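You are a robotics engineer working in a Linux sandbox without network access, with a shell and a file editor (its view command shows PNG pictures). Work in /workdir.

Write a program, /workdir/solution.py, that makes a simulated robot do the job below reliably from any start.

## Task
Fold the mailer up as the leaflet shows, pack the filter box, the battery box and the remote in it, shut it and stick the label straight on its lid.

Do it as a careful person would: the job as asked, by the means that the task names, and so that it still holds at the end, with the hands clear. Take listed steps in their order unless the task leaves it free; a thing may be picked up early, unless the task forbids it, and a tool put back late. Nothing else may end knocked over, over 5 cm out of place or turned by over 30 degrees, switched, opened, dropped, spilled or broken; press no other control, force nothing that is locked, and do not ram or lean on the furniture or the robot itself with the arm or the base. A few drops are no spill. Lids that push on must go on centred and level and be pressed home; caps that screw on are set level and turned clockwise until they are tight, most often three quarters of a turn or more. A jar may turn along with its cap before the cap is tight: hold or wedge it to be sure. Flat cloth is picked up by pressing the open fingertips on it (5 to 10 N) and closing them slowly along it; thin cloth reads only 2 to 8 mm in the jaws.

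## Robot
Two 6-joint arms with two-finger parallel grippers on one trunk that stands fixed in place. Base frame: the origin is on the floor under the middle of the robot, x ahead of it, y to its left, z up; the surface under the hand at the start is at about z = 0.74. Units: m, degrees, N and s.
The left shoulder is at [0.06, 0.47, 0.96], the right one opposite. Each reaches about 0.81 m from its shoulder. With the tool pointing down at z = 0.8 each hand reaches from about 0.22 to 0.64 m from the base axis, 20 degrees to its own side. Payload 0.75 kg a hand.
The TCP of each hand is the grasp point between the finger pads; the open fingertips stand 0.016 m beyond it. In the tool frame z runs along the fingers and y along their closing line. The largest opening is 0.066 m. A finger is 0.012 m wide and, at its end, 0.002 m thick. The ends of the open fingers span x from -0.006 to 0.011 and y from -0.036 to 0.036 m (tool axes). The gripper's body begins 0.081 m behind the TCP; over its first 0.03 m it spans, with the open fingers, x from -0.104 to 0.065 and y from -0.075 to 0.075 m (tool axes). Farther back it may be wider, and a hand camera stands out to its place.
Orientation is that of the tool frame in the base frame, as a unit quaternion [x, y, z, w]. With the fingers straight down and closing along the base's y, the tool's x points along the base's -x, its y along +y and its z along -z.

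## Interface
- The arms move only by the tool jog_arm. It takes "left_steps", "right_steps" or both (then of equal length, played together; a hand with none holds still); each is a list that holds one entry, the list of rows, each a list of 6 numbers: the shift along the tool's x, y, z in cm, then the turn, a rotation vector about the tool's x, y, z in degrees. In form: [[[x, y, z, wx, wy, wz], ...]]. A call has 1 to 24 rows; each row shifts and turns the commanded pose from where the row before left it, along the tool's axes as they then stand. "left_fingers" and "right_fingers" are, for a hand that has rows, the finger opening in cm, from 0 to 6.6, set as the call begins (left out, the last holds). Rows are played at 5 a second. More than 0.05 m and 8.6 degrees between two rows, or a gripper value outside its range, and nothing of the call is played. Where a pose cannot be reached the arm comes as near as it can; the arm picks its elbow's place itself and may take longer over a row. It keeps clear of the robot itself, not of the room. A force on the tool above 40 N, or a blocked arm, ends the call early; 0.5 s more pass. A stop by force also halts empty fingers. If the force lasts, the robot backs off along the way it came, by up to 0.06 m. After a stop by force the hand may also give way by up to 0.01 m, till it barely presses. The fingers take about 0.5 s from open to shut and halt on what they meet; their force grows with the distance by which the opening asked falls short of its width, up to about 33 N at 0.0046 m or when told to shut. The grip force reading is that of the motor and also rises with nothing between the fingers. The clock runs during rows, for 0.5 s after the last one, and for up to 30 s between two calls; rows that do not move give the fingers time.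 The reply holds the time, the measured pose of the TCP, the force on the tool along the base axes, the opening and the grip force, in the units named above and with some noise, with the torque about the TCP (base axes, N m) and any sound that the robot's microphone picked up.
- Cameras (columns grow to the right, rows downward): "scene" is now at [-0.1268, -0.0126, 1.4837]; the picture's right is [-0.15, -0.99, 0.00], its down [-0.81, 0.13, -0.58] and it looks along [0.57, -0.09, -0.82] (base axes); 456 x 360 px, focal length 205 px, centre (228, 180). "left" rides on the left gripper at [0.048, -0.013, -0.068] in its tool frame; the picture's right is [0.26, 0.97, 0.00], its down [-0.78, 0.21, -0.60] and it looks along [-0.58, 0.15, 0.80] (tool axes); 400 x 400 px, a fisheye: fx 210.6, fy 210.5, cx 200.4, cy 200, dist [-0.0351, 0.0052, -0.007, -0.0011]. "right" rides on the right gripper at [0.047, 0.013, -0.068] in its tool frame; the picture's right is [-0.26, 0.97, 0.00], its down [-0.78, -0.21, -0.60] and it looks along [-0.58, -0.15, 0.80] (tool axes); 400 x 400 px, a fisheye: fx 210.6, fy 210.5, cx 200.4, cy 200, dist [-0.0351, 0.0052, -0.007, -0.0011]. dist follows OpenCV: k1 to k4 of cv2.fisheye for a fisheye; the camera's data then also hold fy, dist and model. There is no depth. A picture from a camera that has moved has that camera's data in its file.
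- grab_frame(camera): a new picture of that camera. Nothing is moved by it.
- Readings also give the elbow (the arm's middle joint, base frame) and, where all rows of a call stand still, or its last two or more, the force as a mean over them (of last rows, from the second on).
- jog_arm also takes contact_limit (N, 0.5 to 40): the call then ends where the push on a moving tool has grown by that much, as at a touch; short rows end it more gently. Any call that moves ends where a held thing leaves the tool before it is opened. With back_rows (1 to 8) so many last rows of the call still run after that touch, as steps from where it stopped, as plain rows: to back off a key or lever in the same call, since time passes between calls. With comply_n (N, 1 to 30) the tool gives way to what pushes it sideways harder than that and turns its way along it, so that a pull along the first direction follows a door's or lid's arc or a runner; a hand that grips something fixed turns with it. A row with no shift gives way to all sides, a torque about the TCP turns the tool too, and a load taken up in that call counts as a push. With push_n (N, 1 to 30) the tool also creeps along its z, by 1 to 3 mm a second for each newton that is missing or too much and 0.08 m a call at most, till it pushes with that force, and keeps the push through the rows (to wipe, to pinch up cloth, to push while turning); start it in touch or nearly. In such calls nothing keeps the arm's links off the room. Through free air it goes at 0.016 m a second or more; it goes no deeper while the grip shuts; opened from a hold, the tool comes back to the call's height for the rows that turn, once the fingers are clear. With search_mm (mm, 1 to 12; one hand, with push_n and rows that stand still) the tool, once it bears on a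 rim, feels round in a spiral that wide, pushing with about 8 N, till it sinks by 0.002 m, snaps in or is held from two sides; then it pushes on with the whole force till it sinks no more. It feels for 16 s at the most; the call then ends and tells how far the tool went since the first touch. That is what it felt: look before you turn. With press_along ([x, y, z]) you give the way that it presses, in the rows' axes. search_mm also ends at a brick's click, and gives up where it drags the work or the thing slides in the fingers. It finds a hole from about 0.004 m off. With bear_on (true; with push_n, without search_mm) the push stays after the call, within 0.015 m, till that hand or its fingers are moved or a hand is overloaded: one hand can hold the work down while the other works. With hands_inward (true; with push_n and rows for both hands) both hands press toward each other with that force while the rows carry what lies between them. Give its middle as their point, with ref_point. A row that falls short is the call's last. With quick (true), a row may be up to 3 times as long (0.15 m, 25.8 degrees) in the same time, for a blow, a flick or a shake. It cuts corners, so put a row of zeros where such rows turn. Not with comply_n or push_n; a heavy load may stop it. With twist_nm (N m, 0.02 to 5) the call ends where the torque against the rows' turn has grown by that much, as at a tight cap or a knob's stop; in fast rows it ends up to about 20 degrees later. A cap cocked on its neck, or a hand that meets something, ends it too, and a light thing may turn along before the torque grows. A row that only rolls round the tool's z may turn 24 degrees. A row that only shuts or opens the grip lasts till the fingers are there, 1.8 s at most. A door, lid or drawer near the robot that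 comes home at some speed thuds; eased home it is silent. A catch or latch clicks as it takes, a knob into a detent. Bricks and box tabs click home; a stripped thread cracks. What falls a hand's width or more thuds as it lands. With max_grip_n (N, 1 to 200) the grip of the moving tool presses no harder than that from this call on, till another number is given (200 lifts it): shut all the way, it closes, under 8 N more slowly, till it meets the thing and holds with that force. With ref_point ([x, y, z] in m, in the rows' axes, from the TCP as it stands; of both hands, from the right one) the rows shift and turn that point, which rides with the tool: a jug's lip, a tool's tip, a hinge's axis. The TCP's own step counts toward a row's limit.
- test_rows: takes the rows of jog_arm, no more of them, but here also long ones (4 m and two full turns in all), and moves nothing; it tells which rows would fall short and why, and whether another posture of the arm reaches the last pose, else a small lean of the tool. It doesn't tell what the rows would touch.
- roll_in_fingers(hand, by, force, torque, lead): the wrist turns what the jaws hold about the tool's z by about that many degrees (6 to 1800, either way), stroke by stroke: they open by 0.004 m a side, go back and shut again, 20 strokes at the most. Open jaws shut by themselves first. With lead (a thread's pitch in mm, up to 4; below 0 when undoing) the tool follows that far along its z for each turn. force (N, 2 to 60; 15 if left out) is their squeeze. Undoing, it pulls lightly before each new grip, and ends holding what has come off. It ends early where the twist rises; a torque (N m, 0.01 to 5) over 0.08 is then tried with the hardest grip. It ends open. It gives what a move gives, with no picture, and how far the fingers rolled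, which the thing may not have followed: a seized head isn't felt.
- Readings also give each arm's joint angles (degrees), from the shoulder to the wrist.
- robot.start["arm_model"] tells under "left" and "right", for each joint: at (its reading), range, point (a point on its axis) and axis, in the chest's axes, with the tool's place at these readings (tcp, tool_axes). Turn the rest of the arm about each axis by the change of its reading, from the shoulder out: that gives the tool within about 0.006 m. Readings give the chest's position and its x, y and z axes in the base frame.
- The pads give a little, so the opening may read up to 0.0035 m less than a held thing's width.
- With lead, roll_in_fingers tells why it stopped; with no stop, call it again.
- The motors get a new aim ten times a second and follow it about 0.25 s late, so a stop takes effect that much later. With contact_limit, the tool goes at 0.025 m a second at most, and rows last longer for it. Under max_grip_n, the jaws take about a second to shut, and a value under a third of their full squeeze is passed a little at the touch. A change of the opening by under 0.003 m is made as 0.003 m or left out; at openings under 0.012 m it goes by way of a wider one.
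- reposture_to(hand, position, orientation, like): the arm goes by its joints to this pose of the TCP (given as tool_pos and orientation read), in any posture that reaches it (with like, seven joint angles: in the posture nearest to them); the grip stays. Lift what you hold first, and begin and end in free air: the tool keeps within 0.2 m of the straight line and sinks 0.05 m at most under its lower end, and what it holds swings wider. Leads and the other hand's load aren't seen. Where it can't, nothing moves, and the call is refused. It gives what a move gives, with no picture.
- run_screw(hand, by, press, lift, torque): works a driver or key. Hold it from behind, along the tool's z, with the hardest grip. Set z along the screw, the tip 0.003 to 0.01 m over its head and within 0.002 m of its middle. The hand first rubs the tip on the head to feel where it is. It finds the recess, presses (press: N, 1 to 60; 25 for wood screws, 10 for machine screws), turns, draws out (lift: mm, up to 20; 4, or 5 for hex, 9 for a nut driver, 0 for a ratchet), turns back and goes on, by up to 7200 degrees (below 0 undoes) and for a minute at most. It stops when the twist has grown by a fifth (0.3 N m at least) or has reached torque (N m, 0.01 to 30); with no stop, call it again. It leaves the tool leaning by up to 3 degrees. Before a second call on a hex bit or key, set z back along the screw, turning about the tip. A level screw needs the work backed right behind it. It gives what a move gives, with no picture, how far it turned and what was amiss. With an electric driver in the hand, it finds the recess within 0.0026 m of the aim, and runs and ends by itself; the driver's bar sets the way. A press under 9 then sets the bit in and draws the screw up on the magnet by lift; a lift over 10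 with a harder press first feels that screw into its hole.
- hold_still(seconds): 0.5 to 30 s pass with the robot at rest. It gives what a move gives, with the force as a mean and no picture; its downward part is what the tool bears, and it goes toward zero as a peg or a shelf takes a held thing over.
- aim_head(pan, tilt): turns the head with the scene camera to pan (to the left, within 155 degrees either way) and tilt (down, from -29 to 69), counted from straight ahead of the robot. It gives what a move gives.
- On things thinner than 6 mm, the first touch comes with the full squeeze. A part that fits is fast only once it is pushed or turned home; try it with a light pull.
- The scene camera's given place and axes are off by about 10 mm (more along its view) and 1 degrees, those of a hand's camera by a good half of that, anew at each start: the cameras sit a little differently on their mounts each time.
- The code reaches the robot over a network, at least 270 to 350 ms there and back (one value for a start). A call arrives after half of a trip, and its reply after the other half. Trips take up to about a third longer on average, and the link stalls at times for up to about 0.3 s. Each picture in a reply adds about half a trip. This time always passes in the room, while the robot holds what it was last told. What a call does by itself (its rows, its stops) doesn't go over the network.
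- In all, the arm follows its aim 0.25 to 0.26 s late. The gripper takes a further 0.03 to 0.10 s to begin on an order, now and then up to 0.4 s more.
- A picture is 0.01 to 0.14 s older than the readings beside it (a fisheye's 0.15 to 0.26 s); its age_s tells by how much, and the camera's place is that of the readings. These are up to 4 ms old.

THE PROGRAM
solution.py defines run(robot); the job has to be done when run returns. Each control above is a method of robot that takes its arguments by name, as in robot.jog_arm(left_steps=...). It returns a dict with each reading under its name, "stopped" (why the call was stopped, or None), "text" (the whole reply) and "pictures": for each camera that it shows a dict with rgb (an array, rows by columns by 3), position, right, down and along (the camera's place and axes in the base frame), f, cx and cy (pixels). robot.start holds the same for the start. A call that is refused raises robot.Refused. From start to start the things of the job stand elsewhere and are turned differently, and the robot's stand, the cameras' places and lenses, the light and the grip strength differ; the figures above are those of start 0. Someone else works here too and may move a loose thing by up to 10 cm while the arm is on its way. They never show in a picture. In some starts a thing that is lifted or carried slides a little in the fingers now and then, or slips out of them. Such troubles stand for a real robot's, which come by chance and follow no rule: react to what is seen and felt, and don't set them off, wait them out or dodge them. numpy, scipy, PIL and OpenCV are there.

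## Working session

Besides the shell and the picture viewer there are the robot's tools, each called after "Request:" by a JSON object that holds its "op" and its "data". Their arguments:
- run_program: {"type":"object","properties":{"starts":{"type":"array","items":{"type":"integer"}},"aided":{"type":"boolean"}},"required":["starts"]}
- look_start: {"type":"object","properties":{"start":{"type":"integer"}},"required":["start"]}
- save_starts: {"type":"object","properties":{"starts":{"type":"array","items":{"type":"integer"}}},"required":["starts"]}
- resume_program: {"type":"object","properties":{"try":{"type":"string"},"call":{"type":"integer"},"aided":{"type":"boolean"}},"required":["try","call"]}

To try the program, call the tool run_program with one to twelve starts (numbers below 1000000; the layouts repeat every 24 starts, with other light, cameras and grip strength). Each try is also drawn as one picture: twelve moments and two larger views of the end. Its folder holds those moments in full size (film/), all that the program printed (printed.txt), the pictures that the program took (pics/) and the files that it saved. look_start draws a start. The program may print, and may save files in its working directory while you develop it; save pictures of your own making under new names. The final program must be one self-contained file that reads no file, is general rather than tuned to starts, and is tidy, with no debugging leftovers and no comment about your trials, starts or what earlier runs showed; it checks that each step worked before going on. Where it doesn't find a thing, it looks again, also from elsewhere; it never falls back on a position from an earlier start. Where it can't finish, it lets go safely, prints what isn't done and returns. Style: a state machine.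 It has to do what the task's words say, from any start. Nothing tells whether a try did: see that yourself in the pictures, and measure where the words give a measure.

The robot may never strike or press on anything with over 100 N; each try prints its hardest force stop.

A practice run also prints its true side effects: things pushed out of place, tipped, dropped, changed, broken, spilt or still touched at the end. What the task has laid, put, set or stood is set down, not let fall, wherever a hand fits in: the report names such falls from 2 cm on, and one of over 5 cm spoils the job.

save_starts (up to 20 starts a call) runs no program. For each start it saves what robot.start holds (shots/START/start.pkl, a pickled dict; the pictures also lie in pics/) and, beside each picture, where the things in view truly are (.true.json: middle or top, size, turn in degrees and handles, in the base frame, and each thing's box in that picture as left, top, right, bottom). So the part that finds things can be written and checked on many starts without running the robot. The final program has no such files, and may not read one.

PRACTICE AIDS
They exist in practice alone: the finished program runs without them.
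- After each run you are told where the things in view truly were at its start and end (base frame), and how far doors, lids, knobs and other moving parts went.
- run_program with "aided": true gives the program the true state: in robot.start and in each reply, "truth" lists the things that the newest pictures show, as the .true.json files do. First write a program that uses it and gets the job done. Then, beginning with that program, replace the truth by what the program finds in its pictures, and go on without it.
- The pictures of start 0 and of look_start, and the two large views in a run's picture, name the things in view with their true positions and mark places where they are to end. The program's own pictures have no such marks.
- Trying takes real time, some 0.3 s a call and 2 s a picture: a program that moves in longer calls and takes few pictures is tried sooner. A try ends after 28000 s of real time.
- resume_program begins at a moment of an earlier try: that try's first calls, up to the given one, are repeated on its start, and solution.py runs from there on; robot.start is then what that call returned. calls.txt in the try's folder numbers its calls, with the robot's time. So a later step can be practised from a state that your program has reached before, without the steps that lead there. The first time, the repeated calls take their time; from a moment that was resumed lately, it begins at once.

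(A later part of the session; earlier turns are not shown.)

```bash
cd /workdir; cat src/3_mailer.py src/5_things.py src/6_bench.py
```

```text
# ---------------------------------------------------------------------------------------------
# The mailer
# ---------------------------------------------------------------------------------------------
# The mailer's frame lies in the middle of its base, half way through the card, with x toward
# the lid and y to the left. A panel's angle is 0 when it lies flat and grows as it folds in.

HALF_CARD = 1.5
BASE_Z = TABLE_Z + HALF_CARD
WALL_X, WALL_Y = 51.5, 88.2

Panel = namedtuple("Panel", "parent hinge outward outline")


def cut_panels():
    """The panels of the flat blank, parents first, each with its outline anticlockwise."""
    def across(parent, x, direction, half):
        outline = [(u, -v) for u, v in half] + half[::-1]
        return Panel(parent, np.array([x, 0, 0]), np.array([direction, 0, 0]), np.array(outline))

    panels = {
        "base": across(None, 0, 1, [(-WALL_X, WALL_Y), (WALL_X, WALL_Y)]),
        "front": across("base", -WALL_X, -1, [(-114, 85), (-WALL_X, 85)]),
        "back": across("base", WALL_X, 1, [(WALL_X, 85), (114.3, 85)]),
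        "lid": across("back", 114.3, 1, [(114.3, 77.3), (213.8, 77.3)]),
        "tuck": across("lid", 213.8, 1,
                       [(213.8, 71.7), (251.5, 71.7), (263.8, 66.2), (270.2, 53.7)]),
    }
    ear = [(55, 85), (57, 132), (96.4, 132), (110.7, 107), (112, 85)]
    wing = [(117, 77.3), (119.8, 90.8), (127.3, 103.2), (142.1, 117.9), (159.8, 130.2),
            (188.6, 130.2), (207, 77.3)]
    for side, s in SIDE.items():
        for name, parent, corners in (
                ("front ear", "front", [(-x, y) for x, y in ear[::-1]]),
                ("back ear", "back", ear),
                ("outer", "base", [(-52.7, WALL_Y), (-52.7, 151.3), (52.7, 151.3), (52.7, WALL_Y)]),
                ("top", f"{side} outer", [(-48.8, 151.3), (-48.8, 158.1), (48.8, 158.1), (48.8, 151.3)]),
                ("inner", f"{side} top", [(-48.5, 158.1), (-45.5, 219), (45.5, 219), (48.5, 158.1)]),
                ("wing", "lid", wing)):
            outline = (np.array(corners) * (1, s))[::-s]
            panels[f"{side} {name}"] = Panel(parent, np.array([0, outline[0, 1], 0]),
                                             np.array([0, s, 0]), outline)
    return panels


PANELS = cut_panels()
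HINGES = list(PANELS)[1:]


def sides_of(outline):
    """The start, end and outward normal of each side of an anticlockwise outline."""
    ends = np.roll(outline, -1, axis=0)
    return outline, ends, unit(ends - outline)[:, ::-1] * (1, -1)


def depth_inside(outline, points):
    """How far inside a convex outline the points lie."""
    starts, _, normals = sides_of(outline)
    return (dot(starts, normals) - points[:, :2] @ normals.T).min(axis=1)


def along_outline(outline, spacing):
    """Points along a level outline, and the outward normal at each."""
    points, normals = [], []
    for start, end, normal in zip(*sides_of(outline)):
        count = max(int(norm(end - start) / spacing), 1)
        points += [(*(start + (end - start) * (i + 0.5) / count), 0) for i in range(count)]
        normals += [(*normal, 0)] * count
    return np.array(points), np.array(normals)


class Rim:
    """Points along the edges of all panels of the flat blank."""

    def __init__(self):
        points, normals = zip(*(along_outline(panel.outline, 5) for panel in PANELS.values()))
        self.panel = np.repeat(np.arange(len(PANELS)), [len(part) for part in points])
        self.points, self.outward = np.vstack(points), np.vstack(normals)
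        self.normals = np.tile((0, 0, 1), (len(self.points), 1))
        beyond = self.points + 0.5 * self.outward
        self.creased = np.any([depth_inside(p.outline, beyond) > 0 for p in PANELS.values()], axis=0)
        self.fluted = ~self.creased & (abs(self.outward[:, 0]) > 0.5)

    def placed(self, frames, vectors, shifted=False):
        """Vectors or points of the flat blank, each taken along with its panel."""
        frames = np.array(list(frames.values()))[self.panel]
        return np.einsum("nij,nj->ni", frames[:, :3, :3], vectors) + shifted * frames[:, :3, 3]


RIM = Rim()


def fold(pose, angles):
    """For each panel, the transform that takes it from the flat blank to its place."""
    frames = {"base": pose}
    for name in HINGES:
        panel, angle = PANELS[name], angles.get(name, 0)
        turn = ry(-angle * panel.outward[0]) if panel.outward[0] else rx(angle * panel.outward[1])
        turn[:3, 3] = panel.hinge - turn[:3, :3] @ panel.hinge
        frames[name] = frames[panel.parent] @ turn
    return frames


def distance_to_card(frames, origin, rays):
    """How far each ray goes until it meets a panel; infinite if it meets none."""
    nearest = np.full(len(rays), np.inf)
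    for name, frame in frames.items():
        start, ways = (origin - frame[:3, 3]) @ frame[:3, :3], rays @ frame[:3, :3]
        distance = -start[2] / (ways[:, 2] + 1e-12)
        inside = depth_inside(PANELS[name].outline, start + distance[:, None] * ways) >= 0
        nearest = np.where(inside & (distance > 0), np.minimum(nearest, distance), nearest)
    return nearest


class Room:
    """How far each place on the table lies from the things that stand round the blank."""

    def __init__(self, views, box):
        beside = apply(box.pose, (RIM.points + 10 * RIM.outward)[~RIM.creased])
        sightings = 0
        for view in views:
            pixels = view.project(beside)
            table = np.median(view.colour(pixels[view.sees(pixels)]), axis=0)

            def bare(rgb):
                unlike = np.hypot(tealness(rgb) - tealness(table), blueness(rgb) - blueness(table))
                return ((unlike < 0.045) & (rgb[..., 1] > 0.6 * table[1])) | (tealness(rgb) > 0.15)
            sightings = sightings + from_above([view], bare, TABLE_Z)[0]
        free = cv2.medianBlur((sightings > 0).astype(np.uint8), 3)
        self.distance = CELL * (cv2.distanceTransform(free, cv2.DIST_L2, 5)
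                                - cv2.distanceTransform(1 - free, cv2.DIST_L2, 5))

    def clearance(self, pose, angles):
        """The room that the mailer's side panels would have at a pose."""
        rim = RIM.placed(fold(np.eye(4), angles), RIM.points, True)
        cells = (apply(pose, rim[abs(rim[:, 1]) > 80])[:, :2] - (MAP_X[0], MAP_Y[0])) / CELL
        return View.sample(self.distance, cells[:, ::-1]).min()

    def place(self, x, y, angles):
        """A pose for the mailer near the wished place, facing the robot and clear of other things."""
        def cost(shift):
            clearance = self.clearance(at(x + shift[0], y + shift[1], BASE_Z), angles)
            return 5 * abs(shift[0]) + abs(shift[1]) + 12 * max(12 - clearance, 0)

        shift = min(grid((-10, 0, 10), range(-160, 41, 4)), key=cost)
        return at(x + shift[0], y + shift[1], BASE_Z)

    def way(self, start, goal, angles):
        """Poses that lead the mailer to a goal, stepping aside where it would brush other things."""
        straight = [start @ motion(share * difference(start, goal)) for share in np.linspace(0, 1, 7)]

        def cost(y):
            clearance = min(self.clearance(at(y=y) @ pose, angles) for pose in straight[1:-1])
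            return abs(y) + 12 * max(12 - clearance, 0)

        aside = at(y=min(range(-40, 41, 4), key=cost))
        return [start] + [aside @ pose for pose in straight] + [goal]


def looks_yellow(rgb):
    return (blueness(rgb) < -0.15) & (tealness(rgb) > 0.45 * blueness(rgb))


def looks_orange(rgb):
    return (tealness(rgb) < -0.13) & (tealness(rgb) < 0.45 * blueness(rgb))


def relative_light(rgb):
    """The brightness of each pixel as a share of that of the light things round it."""
    light = rgb.max(-1) + 1
    return light / cv2.morphologyEx(light, cv2.MORPH_CLOSE, np.ones((121, 121)))


def looks_dark(rgb):
    return (relative_light(rgb) < 0.55) & (tealness(rgb) < 0.12) & (blueness(rgb) > -0.2)


def looks_white(rgb):
    return (relative_light(rgb) > 0.6) & (rgb[..., 1] > 60) & (abs(tealness(rgb) + blueness(rgb)) < 0.085)


class Block:
    """A thing of one colour with the shape of a brick. Its pose lies in the middle of its top."""

    def __init__(self, name, size, top, looks_right):
        self.name, self.size, self.top, self.looks_right = name, np.array(size), top, looks_right
        outline = np.array([(-1, -1), (1, -1), (1, 1), (-1, 1)]) * self.size[:2] / 2
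        self.rim, self.outward = along_outline(outline, 4)
        self.inside = self.rim - 4 * self.outward
        self.around = self.rim + 12 * self.outward
        self.pose = None

    def patches(self, rgb):
        """Where a picture has the thing's colour, with print and glare filled in."""
        mask = self.looks_right(rgb).astype(np.uint8)
        contours, hierarchy = cv2.findContours(mask, cv2.RETR_CCOMP, cv2.CHAIN_APPROX_SIMPLE)
        for index, hole in enumerate(contours):
            parent = hierarchy[0, index, 3]
            if parent >= 0 and cv2.contourArea(hole) < min(0.8 * cv2.contourArea(contours[parent]), 6000):
                cv2.fillPoly(mask, [hole], 1)
        return mask.astype(np.float32)

    def marked(self, view):
        """The view with the thing's patches as a fourth colour."""
        view = copy.copy(view)
        view.rgb = np.dstack([view.rgb, self.patches(view.rgb)])
        return view

    def search(self, views):
        """Seek the thing all over the table, and tell whether it was found."""
        marks = [(self.patches, self.inside + (0, 0, self.top)),
                 (lambda rgb: 1 - 2 * self.patches(rgb), self.around + (0, 0, self.top))]
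        rough = search_table(views, marks, range(-90, 90, 10)) @ at(z=self.top)
        guess = max((rough, rough @ rz(90)), key=lambda pose: self.fit(views, pose))
        return self.fit(views, guess) > 0.45

    def match(self, view, pose, reach):
        """Pair the thing's outline in a marked view with the edges of its patch."""
        facing = dot(self.outward, apply(inv(pose), view.camera[:3, 3]) - self.rim) > 0
        points = self.rim - np.outer(facing, (0, 0, self.size[2]))
        outward = self.outward @ pose[:3, :3].T
        found, targets, across = view.find_edges(
            apply(pose, points), np.cross(pose[:3, 2], outward), outward, reach,
            lambda inside, outside: inside[..., 3] > outside[..., 3] + 0.4)
        return lambda trial: dot(view.project(apply(trial, points[found])) - targets, across)

    def fit(self, views, guess, height_doubt=0.3, tilt_doubt=0.1):
        """Fit the pose to the edges in the pictures. Returns up to 1 for each that shows it."""
        views = [self.marked(view) for view in views]

        def match(x, reach):
            matches = [self.match(view, guess @ motion(x), view.scaled(reach)) for view in views]
            return lambda trial: np.concatenate([fit(guess @ motion(trial)) for fit in matches])

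        x, _, misfits = refine(np.zeros(6), 0, [10, 10, height_doubt, tilt_doubt, tilt_doubt, 10],
                               match, (20, 14, 8, 5, 4, 3))
        self.pose = guess @ motion(x)
        filled = max((view.colour(pixels)[:, 3] * view.sees(pixels)).mean()
                     for view in views for pixels in [view.project(apply(self.pose, self.inside))])
        return filled * np.exp(-(misfits / 2) ** 2).sum() / len(self.rim)


# ---------------------------------------------------------------------------------------------
# Working on the mailer
# ---------------------------------------------------------------------------------------------

def grip_on(panel, hand):
    """The pose, on the flat blank, of a hand that holds the front wall or the lid."""
    s = SIDE[hand]
    if panel == "front":
        return at(-87, 41 * s) @ ry(-90) @ tool(-90 * s, 24, 180)
    return at(174, 48 * s) @ ry(90) @ tool(-90 * s, 75)


class Bench:
    """The moves that the steps share. They take poses in the mailer's frame."""

    def __init__(self, robot):
        self.arms = Arms(robot)
        self.eyes = Eyes(self.arms)
        self.box = Box()
        self.room = None
        self.way_out = dict.fromkeys(HANDS, 0)
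        self.holding = dict.fromkeys(HANDS)
        self.carrier = None

    def placed(self, route):
        return [waypoint._replace(pose=self.box.pose @ waypoint.pose)
                if isinstance(waypoint, Waypoint) else self.box.pose @ waypoint for waypoint in route]

    def trace(self, hand, *route, step=10, **options):
        self.arms.move(hand, *self.placed(route), step=step, **options)

    def trace_together(self, routes, step=10):
        self.arms.move_together({hand: self.placed(route) for hand, route in routes.items()}, step)

    def aim(self, hand):
        return inv(self.box.pose) @ self.arms.aim[hand].pose

    def home(self, hand):
        """A point beside the mailer where a hand can turn freely."""
        return np.array([340, np.clip(self.box.pose[1, 3], -50, 30) + 220 * SIDE[hand], 930])

    def look(self, *unsure):
        """Look where the mailer is now. Unsure panels may be far off their expected angles."""
        views = self.eyes.take(*Eyes.CAMERAS)
        elsewhere = copy.deepcopy(self.box)
        self.box.fit(views, unsure)
        if self.box.agreement(views) < 0.9:
            elsewhere.search(views, 48)
            elsewhere.fit(views, unsure)
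            if elsewhere.agreement(views) > self.box.agreement(views) + 0.04:
                self.box = elsewhere
        if unsure:
            self.box.fit(views, unsure)
        require(self.box.agreement(views) > 0.72, "the mailer was not found")
        return views

    def check_place(self):
        """Take a last look before a hand goes in."""
        planned = self.box.pose
        views = self.look()
        require(close_to(self.box.pose, planned, 20, 12), "the mailer has been moved")
        return views

    def approach(self, hand, target, distance, gap):
        """Come to a pose along the fingers."""
        near = target @ at(z=-distance)
        self.arms.swing(hand, moved_to(self.box.pose @ target, self.home(hand)), gap=gap)
        self.trace(hand, near, step=25)
        self.check_place()
        self.way_out[hand] = distance
        self.trace(hand, near, target)

    def withdraw(self, hand, gap=None):
        """Open the fingers to the gap, back off along them and go home."""
        here = self.arms.aim[hand].pose
        release = {} if gap is None else {"gap": gap, "max_grip_n": 200}
        self.arms.move(hand, here, here, here @ at(z=-self.way_out[hand]), step=12, **release)
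        self.way_out[hand], self.holding[hand] = 0, None
        self.arms.move(hand, moved_to(here, self.home(hand)), step=25)

    def watch(self, hand):
        """From home, bring the hand's camera to where it overlooks the mailer."""
        s = SIDE[hand]
        x, y = np.clip(self.box.pose[:2, 3], (360, -130), (400, 60))
        self.arms.swing(hand, at(x + 30, y + 215 * s, 930) @ tool(-105 * s, 50), gap=OPEN)

    def let_go(self):
        for hand in filter(self.holding.get, HANDS):
            self.withdraw(hand, 30)

    def stand_back(self):
        """Let go of the mailer and bring both hands clear. A carried thing stays in the hand."""
        for hand in sorted(HANDS, key=lambda hand: bool(self.holding[hand])):
            self.withdraw(hand, None if hand == self.carrier else max(self.arms.gap(hand), 25))
            if hand != self.carrier:
                self.watch(hand)

    def find(self, hand, thing):
        """Seek a thing with a hand's camera, from one place after another."""
        views = []
        for x, y in ((440, 380), (370, 270), (430, 140), (330, 420), (300, 60)):
            self.arms.swing(hand, at(x, y * SIDE[hand], 1000) @ tool(0, 0), gap=OPEN, max_grip_n=200)
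            views += self.eyes.take(hand)
            if len(views) > 1 and thing.search(views[-2:]):
                return
        raise Trouble(f"the {thing.name} was not found")

    def confirm(self, name, angle, least):
        """See that a panel has been folded about as far as expected."""
        self.box.expect(name, angle)
        self.look(name)
        require(self.box.angle[name] > least, f"the {name} panel did not stay folded")

    def pinch(self, hand, name):
        require(1 < self.arms.fingers(hand, 0) < 8, f"the {hand} hand missed the {name}")

    def press(self, hand, target, force, distance=40):
        """Hold the mailer down with the shut fingers."""
        self.approach(hand, at(z=10) @ target, distance, 0)
        self.trace(hand, target, pressing(target, force), step=4)

    def hold(self, hand, panel):
        """Take the mailer by the front wall or by the lid, and set that side upright."""
        def grip():
            return fold(np.eye(4), self.box.angle)[panel] @ grip_on(panel, hand)

        if self.holding[hand] == panel:
            return
        self.let_go()
        self.approach(hand, grip(), *((70, 45) if panel == "front" else (95, 40)))
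        self.pinch(hand, panel)
        self.holding[hand] = panel
        wall = "front" if panel == "front" else "back"
        self.box.expect(wall, 91, 3)
        self.trace(hand, pressing(grip(), 3), step=4)
        self.look()

    def slide(self, hand, pose):
        """Slide the held mailer to another place."""
        if close_to(self.box.pose, pose, 10, 3):
            return
        grip = self.aim(hand)
        way = self.room.way(self.box.pose, pose, self.box.angle)
        self.arms.move(hand, *[place @ at(z=4) @ grip for place in way], pressing(pose @ grip, 3), step=10)
        self.box.pose = pose
        self.look()

    def bring(self, hand, panel, y, yaw=0):
        """Hold the mailer by a panel at a place where both hands reach it."""
        self.hold(hand, panel)
        self.slide(hand, self.room.place(365, y, self.box.angle) @ rz(yaw))

    def tip_up(self, holder, lift, roll):
        """Lift the held mailer, its far side most. Returns the holder's pose that sets it down."""
        grip = self.aim(holder)
        tilt = at(z=lift) @ about((*grip[:2, 3], 0), rx(-roll * SIDE[holder]))
        self.trace(holder, tilt @ grip)
        return grip

    def sweep(self, hand, name, place, turn, radius, depth, gap, give=0, distance=40, squeeze=0):
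        """Fold a flap of a held wall right over with one finger, and pinch its crease.

        Returns the route along which the opened fingers leave the crease.
        """
        panel = PANELS[name]

        def beside_hinge(out, up):
            point = panel.hinge + abs(panel.outward[[1, 0, 2]]) * place + panel.outward * out + (0, 0, up)
            return at(*apply(fold(np.eye(4), self.box.angle)[panel.parent], point)) @ turn

        def pushing(angle):
            return beside_hinge(radius * cos(angle) + 5 * sin(angle),
                                radius * sin(angle) - 6 * cos(angle) - gap / 2 - 1
                                + give * np.clip(angle / 20, 0, 1))

        start = min(self.box.angle[name], 0) - 25
        self.approach(hand, pushing(start), distance, gap)
        self.trace(hand, *map(pushing, np.linspace(start, 90, 12)))
        self.trace(hand, beside_hinge(-depth, 4), step=6)
        self.trace(hand, *[beside_hinge(-depth, 1 + squeeze / 2)] * 4, gap=squeeze)
        self.arms.wait(4)
        require(self.arms.gap(hand) > 2.75, f"the fingers missed the {name}")
        return [beside_hinge(-depth, 4)] * 2 + [beside_hinge(25, 4)]
```

```bash
cd /workdir; cat src/4_vision.py; cat dev/rec.py; cat dev/off.py
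```

```text
# ---------------------------------------------------------------------------------------------
# Seeing
# ---------------------------------------------------------------------------------------------

CELL = 5.0
MAP_X, MAP_Y = np.arange(50, 800, CELL), np.arange(-700, 700, CELL)


def tealness(rgb):
    return (rgb[..., 1] - rgb[..., 0]) / (rgb[..., 1] + rgb[..., 0] + 20)


def blueness(rgb):
    return (rgb[..., 2] - rgb[..., 1]) / (rgb[..., 2] + rgb[..., 1] + 20)


def looks_like_card(rgb):
    """1 for the mailer's teal, -1 for its background, 0 for what may lie in front of it."""
    teal = tealness(rgb) > 0.21
    return 1.0 * teal - (~teal & (rgb[..., 1] > 80) & (blueness(rgb) > -0.2))


def card_edge(inside, outside):
    """Whether an edge leads from teal card to something other than a dark part of the robot."""
    return ((tealness(inside) > 0.2) & (tealness(outside) < tealness(inside) - 0.08)
            & (tealness(outside) < 0.23)
            & ((outside[..., 1] > 60) | (tealness(outside) < -0.03)))


def finger_edge(inside, outside):
    return outside[..., 1] > 1.15 * inside[..., 1] + 8


class View:
    """A picture, with what the robot read of itself when it was taken."""

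    def __init__(self, name, picture, arms):
        self.name = name
        axes = np.column_stack([picture[axis] for axis in ("right", "down", "along")])
        self.given = motion(np.r_[1000 * np.array(picture["position"]),
                                  np.degrees(Rotation.from_matrix(axes).as_rotvec())])
        self.camera = self.given
        self.focal = np.array([picture["f"], picture.get("fy", picture["f"])])
        self.centre = np.array([picture["cx"], picture["cy"]]) - 0.5
        self.angles = np.linspace(0, 1.4, 300)
        self.radii = np.tan(self.angles)
        if "dist" in picture:
            self.radii = self.angles * np.polyval([*picture["dist"][::-1], 1], self.angles ** 2)
        self.rgb = cv2.GaussianBlur(np.asarray(picture["rgb"], np.float32), (0, 0), 0.7)
        self.joints = {hand: arms.joints(hand) for hand in HANDS}
        self.gaps = {hand: arms.gap(hand) for hand in HANDS}
        self.clear = np.ones(self.rgb.shape[:2], np.float32)

    def project(self, points, camera=None):
        camera = self.camera if camera is None else camera
        local = (points - camera[:3, 3]) @ camera[:3, :3]
        aside = norm(local[..., :2], axis=-1) + 1e-9
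        radius = np.interp(np.arctan2(aside, local[..., 2]), self.angles, self.radii, right=9)
        return local[..., :2] * (radius / aside)[..., None] * self.focal + self.centre

    def rays(self, pixels):
        flat = (pixels - self.centre) / self.focal
        angle = np.interp(norm(flat, axis=-1), self.radii, self.angles)[..., None]
        return np.concatenate([unit(flat) * np.sin(angle), np.cos(angle)], -1) @ self.camera[:3, :3].T

    def scaled(self, reach):
        """A reach in pixels, shortened for the scene camera, in which things look small."""
        return reach if self.name in HANDS else 2 + reach // 6

    def pixel_grid(self, spacing):
        height, width = self.clear.shape
        start = (spacing - 1) / 2
        return np.stack(np.meshgrid(np.arange(start, width, spacing),
                                    np.arange(start, height, spacing)), -1)

    @staticmethod
    def sample(image, pixels):
        if not pixels.size:
            return np.zeros(pixels.shape[:-1] + image.shape[2:])
        places = pixels.reshape(len(pixels), -1, 2).astype(np.float32)
        values = cv2.remap(image, places, None, cv2.INTER_LINEAR)
        return values.reshape(pixels.shape[:-1] + image.shape[2:])

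    def colour(self, pixels):
        return self.sample(self.rgb, pixels)

    def sees(self, pixels):
        return self.sample(self.clear, pixels) > 0.9

    def mask_hands(self, offsets):
        """Mark the pixels that the lens or a hand may hide."""
        pixels = self.pixel_grid(4)
        rays = self.rays(pixels)
        clear = rays @ self.camera[:3, 2] > cos(60)
        for hand in HANDS:
            pose = chain(hand, self.joints[hand] + offsets[hand])[0]
            origin, ways = apply(inv(pose), self.camera[:3, 3]), rays @ pose[:3, :3]
            parts = hand_parts(round(self.gaps[hand]))
            for hull in parts[:2] if hand == self.name else parts:
                normals, heights = hull.equations[:, :3], hull.equations[:, 3]
                rates = ways @ normals.T + 1e-9
                crossings = -(normals @ origin + heights - 1) / rates
                entry = np.where(rates < 0, crossings, 0).max(-1)
                clear &= entry > np.where(rates > 0, crossings, np.inf).min(-1)
        self.clear = cv2.resize(clear.astype(np.float32), self.clear.shape[::-1])

    def find_edges(self, points, along, outward, reach, accept):
        """Seek the nearest edge of the accepted kind across the outline at each of its points.

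        Returns which points found one, where, and the outline's normal in the picture.
        """
        pixels = self.project(points)
        normals = unit(self.project(points + 0.1 * along) - pixels)[:, ::-1] * (1, -1)
        normals *= np.sign(dot(normals, self.project(points + 0.1 * outward) - pixels))[:, None]
        steps = np.arange(-reach - 2, reach + 2.1, 0.5)
        profiles = self.colour(pixels[:, None] + normals[:, None] * steps[:, None])
        inside, outside = profiles[:, :-8], profiles[:, 8:]
        change = norm(profiles[:, 5:-1] - profiles[:, 1:-5], axis=-1)
        before, peak, after = change[:, :-2], change[:, 1:-1], change[:, 2:]
        edges = (peak >= before) & (peak > after) & (peak > 12) & accept(inside, outside)
        places = steps[4:-4] + 0.25 * (after - before) / np.maximum(2 * peak - before - after, 1e-6)
        best = np.where(edges, abs(places), np.inf).argmin(axis=1)
        targets = pixels + normals * places[np.arange(len(points)), best][:, None]
        found = edges.any(axis=1) & self.sees(pixels) & self.sees(targets)
        return found, targets[found], normals[found]


def refine(guess, prior, doubt, match, reaches):
    """Fit parameters to edges in pictures, seeking the edges within ever shorter reaches.

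    `match(x, reach)` pairs a model with edges and returns a function that gives their misfit in
    pixels. The result is the parameters, their remaining doubt and the last misfits.
    """
    x = np.array(guess, float)
    firmness = 1 / np.square(doubt)
    for reach in reaches:
        misfit = match(x, reach)
        errors = misfit(x)
        slopes = np.column_stack([(misfit(x + 0.01 * nudge) - errors) / 0.01
                                  for nudge in np.eye(len(x))])
        scale = max(reach / 4, 0.6)
        step = np.zeros(len(x))
        for _ in range(8):
            weights = 0.25 / (scale ** 2 + (errors + slopes @ step) ** 2)
            normal = slopes.T @ (weights[:, None] * slopes) + np.diag(firmness)
            step = np.linalg.solve(normal, firmness * (prior - x) - slopes.T @ (weights * errors))
        x += step
    return x, np.sqrt(np.diag(inv(normal))), misfit(x)


def from_above(views, feature, z):
    """Maps over the table of a colour feature at a height, one a view, 0 where it is unseen."""
    points = np.stack(np.broadcast_arrays(MAP_X[:, None], MAP_Y[None, :], z), -1)
    pixels = [view.project(points) for view in views]
    return np.array([view.sample(feature(view.rgb).astype(np.float32), p) * view.sees(p)
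                     for view, p in zip(views, pixels)])


def search_table(views, marks, yaws):
    """The place on the table where a model's points best show their colours.

    `marks` holds pairs of a colour feature and the points, at their true heights, that have it.
    """
    layers = []
    for feature, points in marks:
        levels = np.round(points[:, 2] / 20)
        for level in np.unique(levels):
            layer = points[levels == level]
            seen = from_above(views, feature, layer[:, 2].mean()).mean(axis=0)
            layers.append((seen.astype(np.float32) / len(points) / len(marks), layer))
    best_score, best_pose = -np.inf, None
    for yaw in yaws:
        scores = 0
        for seen, points in layers:
            cells = np.round(apply(rz(yaw), points)[:, :2] / CELL).astype(int)
            size = abs(cells).max()
            kernel = np.zeros((2 * size + 1, 2 * size + 1), np.float32)
            np.add.at(kernel, tuple((cells + size).T), 1)
            scores = scores + cv2.filter2D(seen, -1, kernel, borderType=cv2.BORDER_CONSTANT)
        i, j = np.unravel_index(scores.argmax(), scores.shape)
        if scores[i, j] > best_score:
            best_score, best_pose = scores[i, j], at(MAP_X[i], MAP_Y[j]) @ rz(yaw)
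    return best_pose


def match_card(view, frames, reach):
    """Pair the mailer's outline in a view, and its brown cut edges, with edges in the picture.

    Returns a function of the rim's points and the camera's pose that gives the misfits.
    """
    origin = view.camera[:3, 3]
    points = RIM.placed(frames, RIM.points, True)
    outward = RIM.placed(frames, RIM.outward)
    normals = RIM.placed(frames, RIM.normals)
    along = np.cross(normals, outward)
    rays, distances = unit(points - origin), norm(points - origin, axis=1)
    aside = np.cross(along, rays)
    aside = unit(aside) * np.sign(dot(aside, outward))[:, None]
    half_width = HALF_CARD * np.where(RIM.creased, 1, abs(dot(normals, aside)))
    brown = RIM.fluted & (dot(outward, rays) < 0)
    shifts = aside * np.where(brown, -half_width, half_width)[:, None]
    unhidden = distance_to_card(frames, origin, rays) > distances - 2
    beside = unit(points + aside * (4 + distances / 100)[:, None] - origin)
    outermost = np.isinf(distance_to_card(frames, origin, beside))
    usable = unhidden & (outermost | (brown & (half_width > distances / 200)))
    chosen = np.flatnonzero(usable & (abs(dot(aside, outward)) > 0.15))
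    found, targets, across = view.find_edges((points + shifts)[chosen], along[chosen], aside[chosen],
                                             reach, card_edge)
    chosen = chosen[found]
    across *= np.minimum(distances[chosen, None] / 250, 1)
    return lambda rim, camera: dot(view.project((rim + shifts)[chosen], camera) - targets, across)


def finger_outline(gap):
    """Points along the outline of the fingers as their camera sees it, and its direction there."""
    points, along = [], []
    for s in (1, -1):
        corners = np.array([(-20.5, 4.2, -47.2), (-4.2, -0.25, -1.2), (5.2, -0.25, -1.2),
                            (5.2, 2.15, -1.2), (11.7, 15.1, -32.2)])
        corners = (corners + (0, gap / 2, 0)) * (1, s, 1)
        for first, count in ((0, 10), (1, 4), (3, 10)):
            points += list(np.linspace(corners[first], corners[first + 1], count + 2)[1:-1])
            along += [s * unit(corners[first + 1] - corners[first])] * count
    return np.array(points), np.array(along)


def finger_contrast(view, shifts):
    """How well the fingers' outline parts dark from light, for each shift of the camera."""
    points, along = finger_outline(view.gaps[view.name])
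    seen = inv(view.camera)
    points = apply(seen, points) - shifts[:, None]
    outward = 1.5 * unit(np.cross(along @ seen[:3, :3].T, points))
    inside, outside = (view.colour(view.project(points + s * outward, np.eye(4)))[..., 1]
                       for s in (-1, 1))
    return np.clip(outside - inside, -40, 40).mean(axis=1)


def match_fingers(view, reach):
    """Pair the outline of a camera's own open fingers with edges in its picture."""
    points, along = finger_outline(view.gaps[view.name])
    outward = unit(np.cross(along, points - view.camera[:3, 3]))
    found, targets, across = view.find_edges(points, along, outward, reach, finger_edge)
    return lambda camera: dot(view.project(points[found], camera) - targets, across)


class Eyes:
    """Takes pictures, and knows how the cameras truly sit on their mounts."""

    CAMERAS = ("scene", *HANDS)

    def __init__(self, arms):
        self.arms = arms
        self.mount = {name: np.zeros(6) for name in self.CAMERAS}

    def camera(self, view):
        camera = view.given @ motion(self.mount[view.name])
        if view.name in HANDS:
            hand, q = view.name, view.joints[view.name]
            camera = chain(hand, q + self.arms.offset[hand])[0] @ inv(chain(hand, q)[0]) @ camera
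        return camera

    def locate(self, view):
        view.camera = self.camera(view)
        view.mask_hands(self.arms.offset)
        return view

    def take(self, *names):
        replies = [self.arms.call("grab_frame", camera=name) for name in names]
        return [self.locate(View(name, reply["pictures"][name], self.arms))
                for name, reply in zip(names, replies)]

    def find_mount(self, hand, views):
        """Find where a hand's camera sits from how it sees the open fingers, in the hand's frame."""
        seat = motion(np.median([difference(chain(hand, view.joints[hand])[0], view.given)
                                 for view in views], axis=0))

        def match(x, reach):
            for view in views:
                view.camera, view.clear = seat @ motion(x), np.ones_like(view.clear)
            matches = [match_fingers(view, reach) for view in views]
            return lambda trial: np.concatenate([fit(seat @ motion(trial)) for fit in matches])

        match(np.zeros(6), 2)
        shifts = grid(range(-14, 15, 2), range(-14, 15, 2), range(-24, 25, 3))
        contrast = sum(finger_contrast(view, shifts) for view in views)
        self.mount[hand], _, misfits = refine(np.r_[shifts[contrast.argmax()], 0, 0, 0], 0,
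                                              [5, 5, 8, 0.02, 0.02, 0.02], match, (6, 4, 3, 2))
        require((abs(misfits) < 1).sum() > 20 * len(views), f"the {hand} fingers were not made out")
        return match(self.mount[hand], 2)

    def calibrate(self, views, box):
        """Find the joints' offsets, the cameras' mounts and the flat blank's place all at once."""
        fingers = {hand: self.find_mount(hand, [view for view in views if view.name == hand])
                   for hand in HANDS}
        found = box.pose

        def adopt(x):
            self.mount = dict(zip(self.CAMERAS, x[:18].reshape(3, 6)))
            self.arms.offset = dict(zip(HANDS, x[18:30].reshape(2, 6)))
            box.pose = found @ at(x[30], x[31]) @ rz(x[32])

        def match(x, reach):
            adopt(x)
            matches = [match_card(self.locate(view), box.frames(), reach) for view in views]

            def misfit(trial):
                adopt(trial)
                rim = apply(box.pose, RIM.points)
                return np.concatenate([fit(rim, self.camera(view)) for view, fit in zip(views, matches)]
                                      + [0.5 * fingers[hand](self.mount[hand]) for hand in HANDS])
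            return misfit

        guess = np.r_[np.zeros(6), self.mount[LEFT], self.mount[RIGHT], np.zeros(15)]
        doubt = ([10, 10, 15, 1, 1, 1] + [5, 5, 8, 0.4, 0.4, 0.4] * 2
                 + [0.8, 0.3, 0.3, 3, 2, 1.5] * 2 + [20, 20, 5])
        x, _, misfits = refine(guess, 0, doubt, match, (30, 30, 20, 12, 8, 5, 3, 2))
        adopt(x)
        require((abs(misfits) < 1).sum() > 80 * len(views), "the cameras could not be calibrated")


class Box:
    """What is known of the mailer: its pose, its panels' angles and how doubtful these are."""

    def __init__(self):
        self.pose = at(z=BASE_Z)
        self.angle = dict.fromkeys(HINGES, 0.0)
        self.doubt = dict.fromkeys(HINGES, 0.3)

    def frames(self):
        return fold(self.pose, self.angle)

    def expect(self, name, angle, doubt=10):
        self.angle[name], self.doubt[name] = angle, doubt

    def surface(self, pose):
        """Points spread over the panels, a little inside their edges."""
        return RIM.placed(fold(pose, self.angle), RIM.points - 6 * RIM.outward, True)[::2]

    def search(self, views, turn=180):
        """Seek the mailer, folded as it is thought to be, all over the table."""
        marks = [(looks_like_card, self.surface(at(z=BASE_Z)))]
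        self.pose = search_table(views, marks, heading(self.pose) + np.arange(-turn, turn, 3)) @ at(z=BASE_Z)

    def agreement(self, views):
        """The share of the mailer's visible points that have its colour in the pictures."""
        points = self.surface(self.pose)
        normals = RIM.placed(self.frames(), RIM.normals)[::2]
        votes = np.concatenate([looks_like_card(view.colour(pixels)) * view.sees(pixels)
                                * (abs(dot(normals, unit(points - view.camera[:3, 3]))) > 0.25)
                                for view in views for pixels in [view.project(points)]])
        return (votes > 0).sum() / (abs(votes).sum() + 3)

    def scan(self, views, name):
        """Give a panel the angle at which the mailer's outline best fills its colour."""
        seen = []
        for view in views:
            pixels = view.pixel_grid(5 if view.name in HANDS else 3).reshape(-1, 2)
            rays, origin = view.rays(pixels), view.camera[:3, 3]
            votes = looks_like_card(view.colour(pixels)) * view.sees(pixels)
            near = (norm(np.cross(rays, self.pose[:3, 3] - origin), axis=1) < 280) & (votes != 0)
            seen.append((origin, rays[near], votes[near]))

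        def score(angle):
            frames = fold(self.pose, {**self.angle, name: angle})
            filled = sum(votes @ np.isfinite(distance_to_card(frames, origin, rays))
                         for origin, rays, votes in seen)
            return filled - 0.1 * abs(angle - self.angle[name])

        self.expect(name, max([self.angle[name], *range(-12, 127, 6)], key=score))

    def fit(self, views, unsure):
        """Fit the pose and the panels' angles to the edges in the pictures."""
        for name in unsure:
            self.scan(views, name)
        start = at(z=BASE_Z) @ level(self.pose)

        def frames(x):
            return fold(start @ motion(x[:6]), dict(zip(HINGES, x[6:])))

        def match(x, reach):
            matches = [match_card(view, frames(x), view.scaled(reach)) for view in views]

            def misfit(trial):
                rim = RIM.placed(frames(trial), RIM.points, True)
                return np.concatenate([fit(rim, view.camera) for view, fit in zip(views, matches)])
            return misfit

        prior = np.r_[np.zeros(6), [self.angle[name] for name in HINGES]]
        doubt = [8, 8, 0.2, 0.1, 0.1, 4, *self.doubt.values()]
        x, left, _ = refine(prior, prior, doubt, match, (20, 14, 8, 5, 3, 2))
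        self.pose = start @ motion(x[:6])
        self.angle = dict(zip(HINGES, x[6:]))
        self.doubt = dict(zip(HINGES, np.minimum(doubt[6:], np.hypot(left[6:], 3))))


"""recording wrapper for practice runs"""
from off import *
import sys,traceback,copy,os
LOG=[]; TRUTH={}; SHOWN={}; N=[0]; MARK={}; ST={}
def where(): return '/'.join(f.name for f in traceback.extract_stack() if f.filename.endswith('main.py') and f.name not in('run','look','transition','check_place','trace','move','move_together','play','bring'))
def hook():
    call=Arms.call
    def c(s,name,**k):
        N[0]+=1
        r=call(s,name,**k); TRUTH.update({t['name']:t for t in r.get('truth',[])})
        if name=='grab_frame':
            p=dict(r['pictures'][k['camera']],cam=k['camera'],state={a:b for a,b in s.reading.items() if a not in('pictures','truth','text','arm_model')},truth=dict(TRUTH),tag=where(),n=N[0]); LOG.append(p)
            x=[l for l in r['text'].split('\n') if 'heard' in l]
        else: x=[l for l in r['text'].split('\n') if not l.startswith(('clock','left_','right_','chest','head','left joints','right joints','stops so far')) and (name=='jog_arm' or 'heard' in l)]
        if x: print('   !',where(),' '.join(x)[:170])
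        return r
    Arms.call=c
    wait=Arms.wait; fingers=Arms.fingers
    def w(s,t): wait(s,t); print(f'   gaps {s.gap(LEFT):.1f} {s.gap(RIGHT):.1f} d',*[(s.pose(h)-s.aim[h].pose)[:3,3].round().astype(int) for h in HANDS])
    def g(s,hand,gap,force=200): r=fingers(s,hand,gap,force); print(f'   {hand} gap {r:.1f}'); return r
    Arms.wait=w; Arms.fingers=g
    fit=Box.fit
    def f(b,views,unsure=(),**k):
        before=copy.deepcopy(b.__dict__); fit(b,views,unsure,**k); LOG[-1].update(before=before,box=copy.deepcopy(b.__dict__)); m=TRUTH.get('mailer'); o=''
        if m:
            o=f" e({b.pose[0,3]-1000*m['centre'][0]:.0f},{b.pose[1,3]-1000*m['centre'][1]:.0f},{heading(b.pose)-m['yaw']-90:.0f})"+(f" tilt{m['tilt']}" if m['tilt'] else '')
            for n in HINGES:
                t=TRUTH.get('mailer '+TRUE[n],{}).get('now',0); old=SHOWN.get(n,(0,0))
                if abs(t-old[0])>2.5 or abs(b.angle[n]-old[1])>5: o+=f' {short(n)}={t:.0f}'+(f'[{b.angle[n]:.0f}]' if abs(t-b.angle[n])>3 else ''); SHOWN[n]=(t,b.angle[n])
        print(f"{len(LOG)-1} {where()} ({b.pose[0,3]:.0f},{b.pose[1,3]:.0f},{heading(b.pose):.0f}) a{100*b.agreement(views):.0f}"+o)
    Box.fit=f
def mark(j,name):
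    r=j.arms.robot; j.arms.robot=None; MARK[N[0]]=pickle.dumps((j.__dict__,TRUTH)); j.arms.robot=r; print(f"== {name} call {N[0]} t{j.arms.reading['clock']:.0f}")
def session(robot,body,resume=None):
    if type(robot).__name__=='Fake': return body(robot.job(Job(robot)))
    sys.stdout=open('out.txt','w',buffering=1); hook(); blockhook()
    if resume:
        if not isinstance(resume[0],int):
            def far(r):
                a=pickle.loads(pickle.load(open(rundir(*r[:2])+'/marks.pkl','rb'))[r[2]])[0]['arms'].reading
                return abs(a['clock']-robot.start['clock'])+sum(1000*norm(np.subtract(a[h+'_tool_pos'],robot.start[h+'_tool_pos'])) for h in HANDS)
            resume=min(resume,key=far)
        ST['resume']=resume
        j=Job.__new__(Job); d,T=pickle.loads(pickle.load(open(rundir(*resume[:2])+'/marks.pkl','rb'))[resume[2]]); j.__dict__=d; TRUTH.update(T); j.arms.robot=robot; N[0]=resume[2]; j.arms.reading=robot.start
    else: j=Job(robot)
    try: body(j)
    except Exception as e:
        print('EXC',[f'{f.name}:{f.lineno}' for f in traceback.extract_tb(e.__traceback__)][2:],repr(e)); j.box.fit(j.eyes.take(*Eyes.CAMERAS))
    finally:
        mark(j,'end'); pickle.dump(LOG,open('log.pkl','wb')); pickle.dump(MARK,open('marks.pkl','wb')); pickle.dump((j.arms.offset,j.eyes.mount),open('cal.pkl','wb'))
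def steps(j,*names):
    for n in names:
        n=n.split(); mark(j,' '.join(n)); getattr(j,n[0])(*n[1:])
def verbose(j,*names,split=0):
    play=Arms.play
    def p(s,paths,**k):
        try: play(s,paths,**k)
        finally:
            fr=[f for f in traceback.extract_stack() if f.name in names]
            if fr and not any(w in where() for w in('approach','withdraw','swing')):
                o=f'  .{fr[0].name[:6]}:{fr[0].lineno}'
                for h in (HANDS if fr[0].name in('shut_lid','lay_label','lift_front_wall') else paths):
                    o+=f" {h[0]}{(inv(j.box.pose)@s.pose(h))[:3,3].round().astype(int)} d{(s.pose(h)-s.aim[h].pose)[:3,3].round(1)} g{s.gap(h):.1f} F{norm(s.reading[h+'_wrist_force']):.0f}"
                for c in HANDS: s.call('grab_frame',camera=c)
                for n in HINGES:
                    t=TRUTH.get('mailer '+TRUE[n],{}).get('now',0); old=SHOWN.get(n,(0,0))
                    if abs(t-old[0])>1.5: o+=f' {short(n)}={t:.0f}'; SHOWN[n]=(t,old[1])
                m=TRUTH['mailer']; o+=f" box({j.box.pose[0,3]-1000*m['centre'][0]:.0f},{j.box.pose[1,3]-1000*m['centre'][1]:.0f},{heading(j.box.pose)-m['yaw']-90:.0f},t{m['tilt']})"
                if 'label' in fr[0].name: m=TRUTH['label']; o+=f" label{(1000*np.array(m['centre'])).round().astype(int)} {m['yaw']} t{m['tilt']}"
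                print(len(LOG)-1,re.sub(' +',' ',o))
    Arms.play=p
    trace=Bench.trace
    def t(s,hand,*route,**k):
        if traceback.extract_stack()[-2].name in names and split:
            n=1 if len(route)<7 else split
            for i in range(0,len(route),n): trace(s,hand,*route[i:i+n],**k)
        else: trace(s,hand,*route,**k)
    Bench.trace=t

def go(j,first='find',last='press the label',tries=2):
    idx=lambda w:[w in s.name for s in STATES].index(True)
    i=idx(first); F=Counter()
    while i<=idx(last) and F[i]<tries: mark(j,STATES[i].name); i=transition(j,i,F)
def blockhook():
    fit=Block.fit
    def f(b,views,guess,*a,**k):
        q=fit(b,views,guess,*a,**k); t=TRUTH.get(b.name); LOG[-1].setdefault('blocks',[]).append((b.name,guess,b.pose))
        if t and '<lambda>' not in where():
            print(f"{len(LOG)-1} {where()} {b.name[:6]} q{q:.2f} e{(b.pose[:3,3]-1000*np.array(t['centre'])-(0,0,b.size[2]/2)).round().astype(int)} {(heading(b.pose)-t['yaw']+(90 if b.name=='filter box' else 0))%180-90:.0f} tilt{t['tilt']} moved{difference(guess,b.pose).round().astype(int)}")
        return q
    Block.fit=f
"""offline helpers: logs -> views"""
from main import *
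import main,pickle,glob,time,json
np.set_printoptions(precision=2,suppress=True,linewidth=200)
TRUE={'front':'front wall','back':'back wall','lid':'lid','tuck':'tuck flap'}
for h in HANDS: TRUE.update({f'{h} {a}':f'{h} {b}' for a,b in [('front ear','front ear'),('back ear','back ear'),('outer','outer wall'),('top','wall top'),('inner','inner wall'),('wing','lid wing')]})
def short(n): return ''.join(w[0] for w in n.split()) if ' ' in n else n
def rundir(r,st=''): return sorted(glob.glob(f'/workdir/runs/{int(r):03d}_start{"*" if st=="" else st}'))[0]
def load(r,st=''): return pickle.load(open(rundir(r,st)+'/log.pkl','rb'))
def bare():
    a=Arms.__new__(Arms); a.offset={h:np.zeros(6) for h in HANDS}; return Eyes(a)
def view(eyes,p): eyes.arms.reading=p['state']; return eyes.locate(View(p['cam'],p,eyes.arms))
def starttruth(s):
    T={}
    for c in ['scene','left','right']:
        for t in json.load(open(f'/workdir/shots/{s}/pics/000_{c}.true.json'))['things']: T[t['name']]=t
    return T
def startviews(s):
    S=pickle.load(open(f'/workdir/shots/{s}/start.pkl','rb')); e=bare()
    return e,[view(e,dict(S['pictures'][c],cam=c,state=S)) for c in Eyes.CAMERAS]
def draw(v,frames=None,tag='',S=500,pts=None):
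    im=np.clip(v.rgb[...,::-1],0,255); im=(255*(im/255.)**0.75).astype(np.uint8); o=np.array([0,0]); n=400
    if v.name=='scene':
        n=220; o=np.clip((v.project(np.array([[400,0,760.]]))[0]-n/2).astype(int),0,(456-n,360-n)); im=im[o[1]:o[1]+n,o[0]:o[0]+n]
    k=S/n; im=cv2.resize(im,(S,S),interpolation=cv2.INTER_CUBIC)
    if frames:
        X=RIM.placed(frames,RIM.points,True); c=v.camera[:3,3]; X=X[distance_to_card(frames,c,unit(X-c))>norm(X-c,axis=1)-2]; u=v.project(X)
        for a,ok in zip(u,v.sees(u)): cv2.circle(im,tuple(((a-o+.5)*k).astype(int)),1,(0,0,255) if ok else (0,200,255),-1)
    if pts is not None:
        for a in v.project(pts): cv2.circle(im,tuple(((a-o+.5)*k).astype(int)),1,(255,0,255),-1)
    if v.name!='scene': im=np.ascontiguousarray(im[::-1,::-1])
    cv2.putText(im,tag,(5,18),0,0.55,(0,255,255),2); return im
def sheet(ims,cols):
    ims=list(ims)
    while len(ims)%cols: ims.append(ims[0]*0)
    cv2.imwrite('/workdir/viz/a.png',np.vstack([np.hstack(ims[i:i+cols]) for i in range(0,len(ims),cols)]))
def groups(r):
    """(tag, views, truth so far) of an old-style log on start 2"""
    e=bare(); e.arms.offset,e.mount=pickle.load(open('/workdir/viz/cal2.pkl','rb')); T={}
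    for k,g in itertools.groupby(load(r),lambda p:(p['tag'],p['state']['clock'])):
        g=list(g)
        for p in g: T.update(p['truth'])
        yield k[0],[view(e,p) for p in g],dict(T),e
def truebox(T,base={}):
    b=Box(); m=T['mailer']; b.pose=at(m['centre'][0]*1000+5,m['centre'][1]*1000-1,BASE_Z)@rz(m['yaw']+90)
    for n in HINGES: b.angle[n]=T.get('mailer '+TRUE[n],{}).get('now',base.get(n,0))
    return b
def newviews(r,st,idx):
    L=load(r,st); e=bare(); e.arms.offset,e.mount=pickle.load(open(rundir(r,st)+'/cal.pkl','rb')); return L,e,[view(e,L[i]) for i in idx]
def pics(r,st,idx,S=400,box=False):
    L,e,V=newviews(r,st,idx); out=[]
    for i,v in zip(idx,V):
        B=[p['box'] for p in L[i:i+3] if 'box' in p]; out.append(draw(v,fold(B[0]['pose'],B[0]['angle']) if box and B else None,f'{st}:{i}',S))
    return out
@lru_cache(None)
def hpts(g):
    out=[]
    for H in hand_parts(g):
        V=H.points; E={tuple(sorted((s[i],s[i-1]))) for s in H.simplices for i in range(3)}
        out.append(np.vstack([np.linspace(V[a],V[b],int(norm(V[a]-V[b])/25)+2) for a,b in E]))
    return np.vstack(out),np.repeat(range(6),[len(o) for o in out])
PN=['f+','f-','rail','cam','brk','wrist']
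def hdist(g,Y):
    d=np.array([(Y@H.equations[:,:3].T+H.equations[:,3]).max(1) for H in hand_parts(g)]); i,k=np.unravel_index(d.argmin(),d.shape); return d[i,k],i,k
def hh(A,ga,B,gb): return min(hdist(ga,apply(inv(A)@B,hpts(gb)[0]))[0],hdist(gb,apply(inv(B)@A,hpts(ga)[0]))[0])
```

```bash
cd /workdir; grep -n -A14 "== lift the front" runs/074_start4/out.txt | cut -c1-230 | head -50; echo; grep -n -A12 "== lift the front" runs/074_start5/out.txt | cut -c1-230 | head -30
```

```text
5:== lift the front wall call 59 t148
6-26 lift_front_wall/press/approach (396,-20,4) a93 e(2,1,-0)
7-29 lift_front_wall/approach (396,-19,4) a90 e(2,2,-0)
8-   right gap 64.4
9-   ! lift_front_wall stopped in row 13 (right hand): the force on the tool passed its limit at 40 N (the readings are from after the stop); the commanded pose is now the measured one
10-Trying to lift the front wall: an arm was stopped: stopped in row 13 (right hand): the force on the tool passed its limit at 40 N (the readings are from after the stop); the commanded pose is now the measured one.
11-32  (388,-21,1) a53 e(1,123,-7) tilt11 front=19[28]
12-32  (395,-153,10) a97 e(8,-9,2) tilt11 front=19[37]
13-32  (391,-145,8) a97 e(4,-1,-0) tilt11 front=19[52]
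14:== lift the front wall call 90 t223
15-Trying to lift the front wall: the blank has been moved.
16-35  (388,-145,8) a96 e(1,-1,0) tilt11 front=19[45]
17-35  (389,-145,8) a96 e(2,-1,0) tilt11
18-== square the blank call 99 t236
19-38 square_blank (385,-144,7) a99 e(1,-0,-0) tilt12 ro=9[-0] rt=11[-0] ri=11[-0]
20-   ! square_blank stopped in row 6 (right hand): the force on the tool passed its limit at 40 N (the readings are from after the stop); the commanded pose is now the measured one
21-Trying to square the blank: an arm was stopped: stopped in row 6 (right hand): the force on the tool passed its limit at 40 N (the readings are from after the stop); the commanded pose is now the measured one.
22-41  (393,-147,11) a80 e(-37,-6,17) tilt5 ro=18[-0] ri=3
23-41  (431,-141,-6) a96 e(1,-0,-0) tilt5
24-== square the blank call 123 t290
25-44 square_blank (432,-141,-6) a97 e(2,-0,0) tilt5
26-   ! square_blank/trace_together stopped in row 6 (right hand): the force on the tool passed its limit at 53 N (the readings are from after the stop); the commanded pose is now the measured one
27-Trying to square the blank: an arm was stopped: stopped in row 6 (right hand): the force on the tool passed its limit at 53 N (the readings are from after the stop); the commanded pose is now the measured one.
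28-47  (431,-131,-9) a95 e(-2,2,-1) tilt3 front=19[28] rt=14[-0]

5:== lift the front wall call 59 t153
6-26 lift_front_wall/press/approach (388,-19,4) a97 e(5,-7,-1)
7-29 lift_front_wall/approach (387,-17,4) a94 e(4,-5,-1)
8-   right gap 62.5
9-   ! lift_front_wall stopped in row 13 (right hand): the force on the tool passed its limit at 40 N (the readings are from after the stop); the commanded pose is now the measured one
10-Trying to lift the front wall: an arm was stopped: stopped in row 13 (right hand): the force on the tool passed its limit at 40 N (the readings are from after the stop); the commanded pose is now the measured one.
11-32  (380,-16,1) a57 e(8,121,-17) tilt13 front=14[2] lo=-8[0] lt=-5[0] li=-4[0] ro=3 rt=-5[-0] ri=-11[-0]
12-32  (382,-149,19) a98 e(10,-12,1) tilt13 front=14[42]
13-32  (381,-148,18) a98 e(9,-11,0) tilt13
14:== lift the front wall call 90 t232
15-Trying to lift the front wall: the blank has been moved.
16-35  (377,-147,17) a97 e(5,-10,-1) tilt13 front=14[47] lo=1 lt=1 li=1
17-35  (377,-147,17) a97 e(5,-10,-1) tilt13
18-== square the blank call 99 t246
19-   ! square_blank/swing stopped in row 1 (right hand): the force on the tool passed its limit at 50 N (the readings are from after the stop); the commanded pose is now the measured one
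20-Trying to square the blank: an arm was stopped: stopped in row 1 (right hand): the force on the tool passed its limit at 50 N (the readings are from after the stop); the commanded pose is now the measured one.
21-38  (384,-145,15) a97 e(5,-10,-1) tilt12
22-== square the blank call 116 t291
23-   ! square_blank/swing stopped in row 1 (right hand): the force on the tool passed its limit at 50 N (the readings are from after the stop); the commanded pose is now the measured one
24-Trying to square the blank: an arm was stopped: stopped in row 1 (right hand): the force on the tool passed its limit at 50 N (the readings are from after the stop); the commanded pose is now the measured one.
25-41  (390,-143,13) a97 e(5,-10,-1) tilt12
26-== square the blank call 133 t334
```

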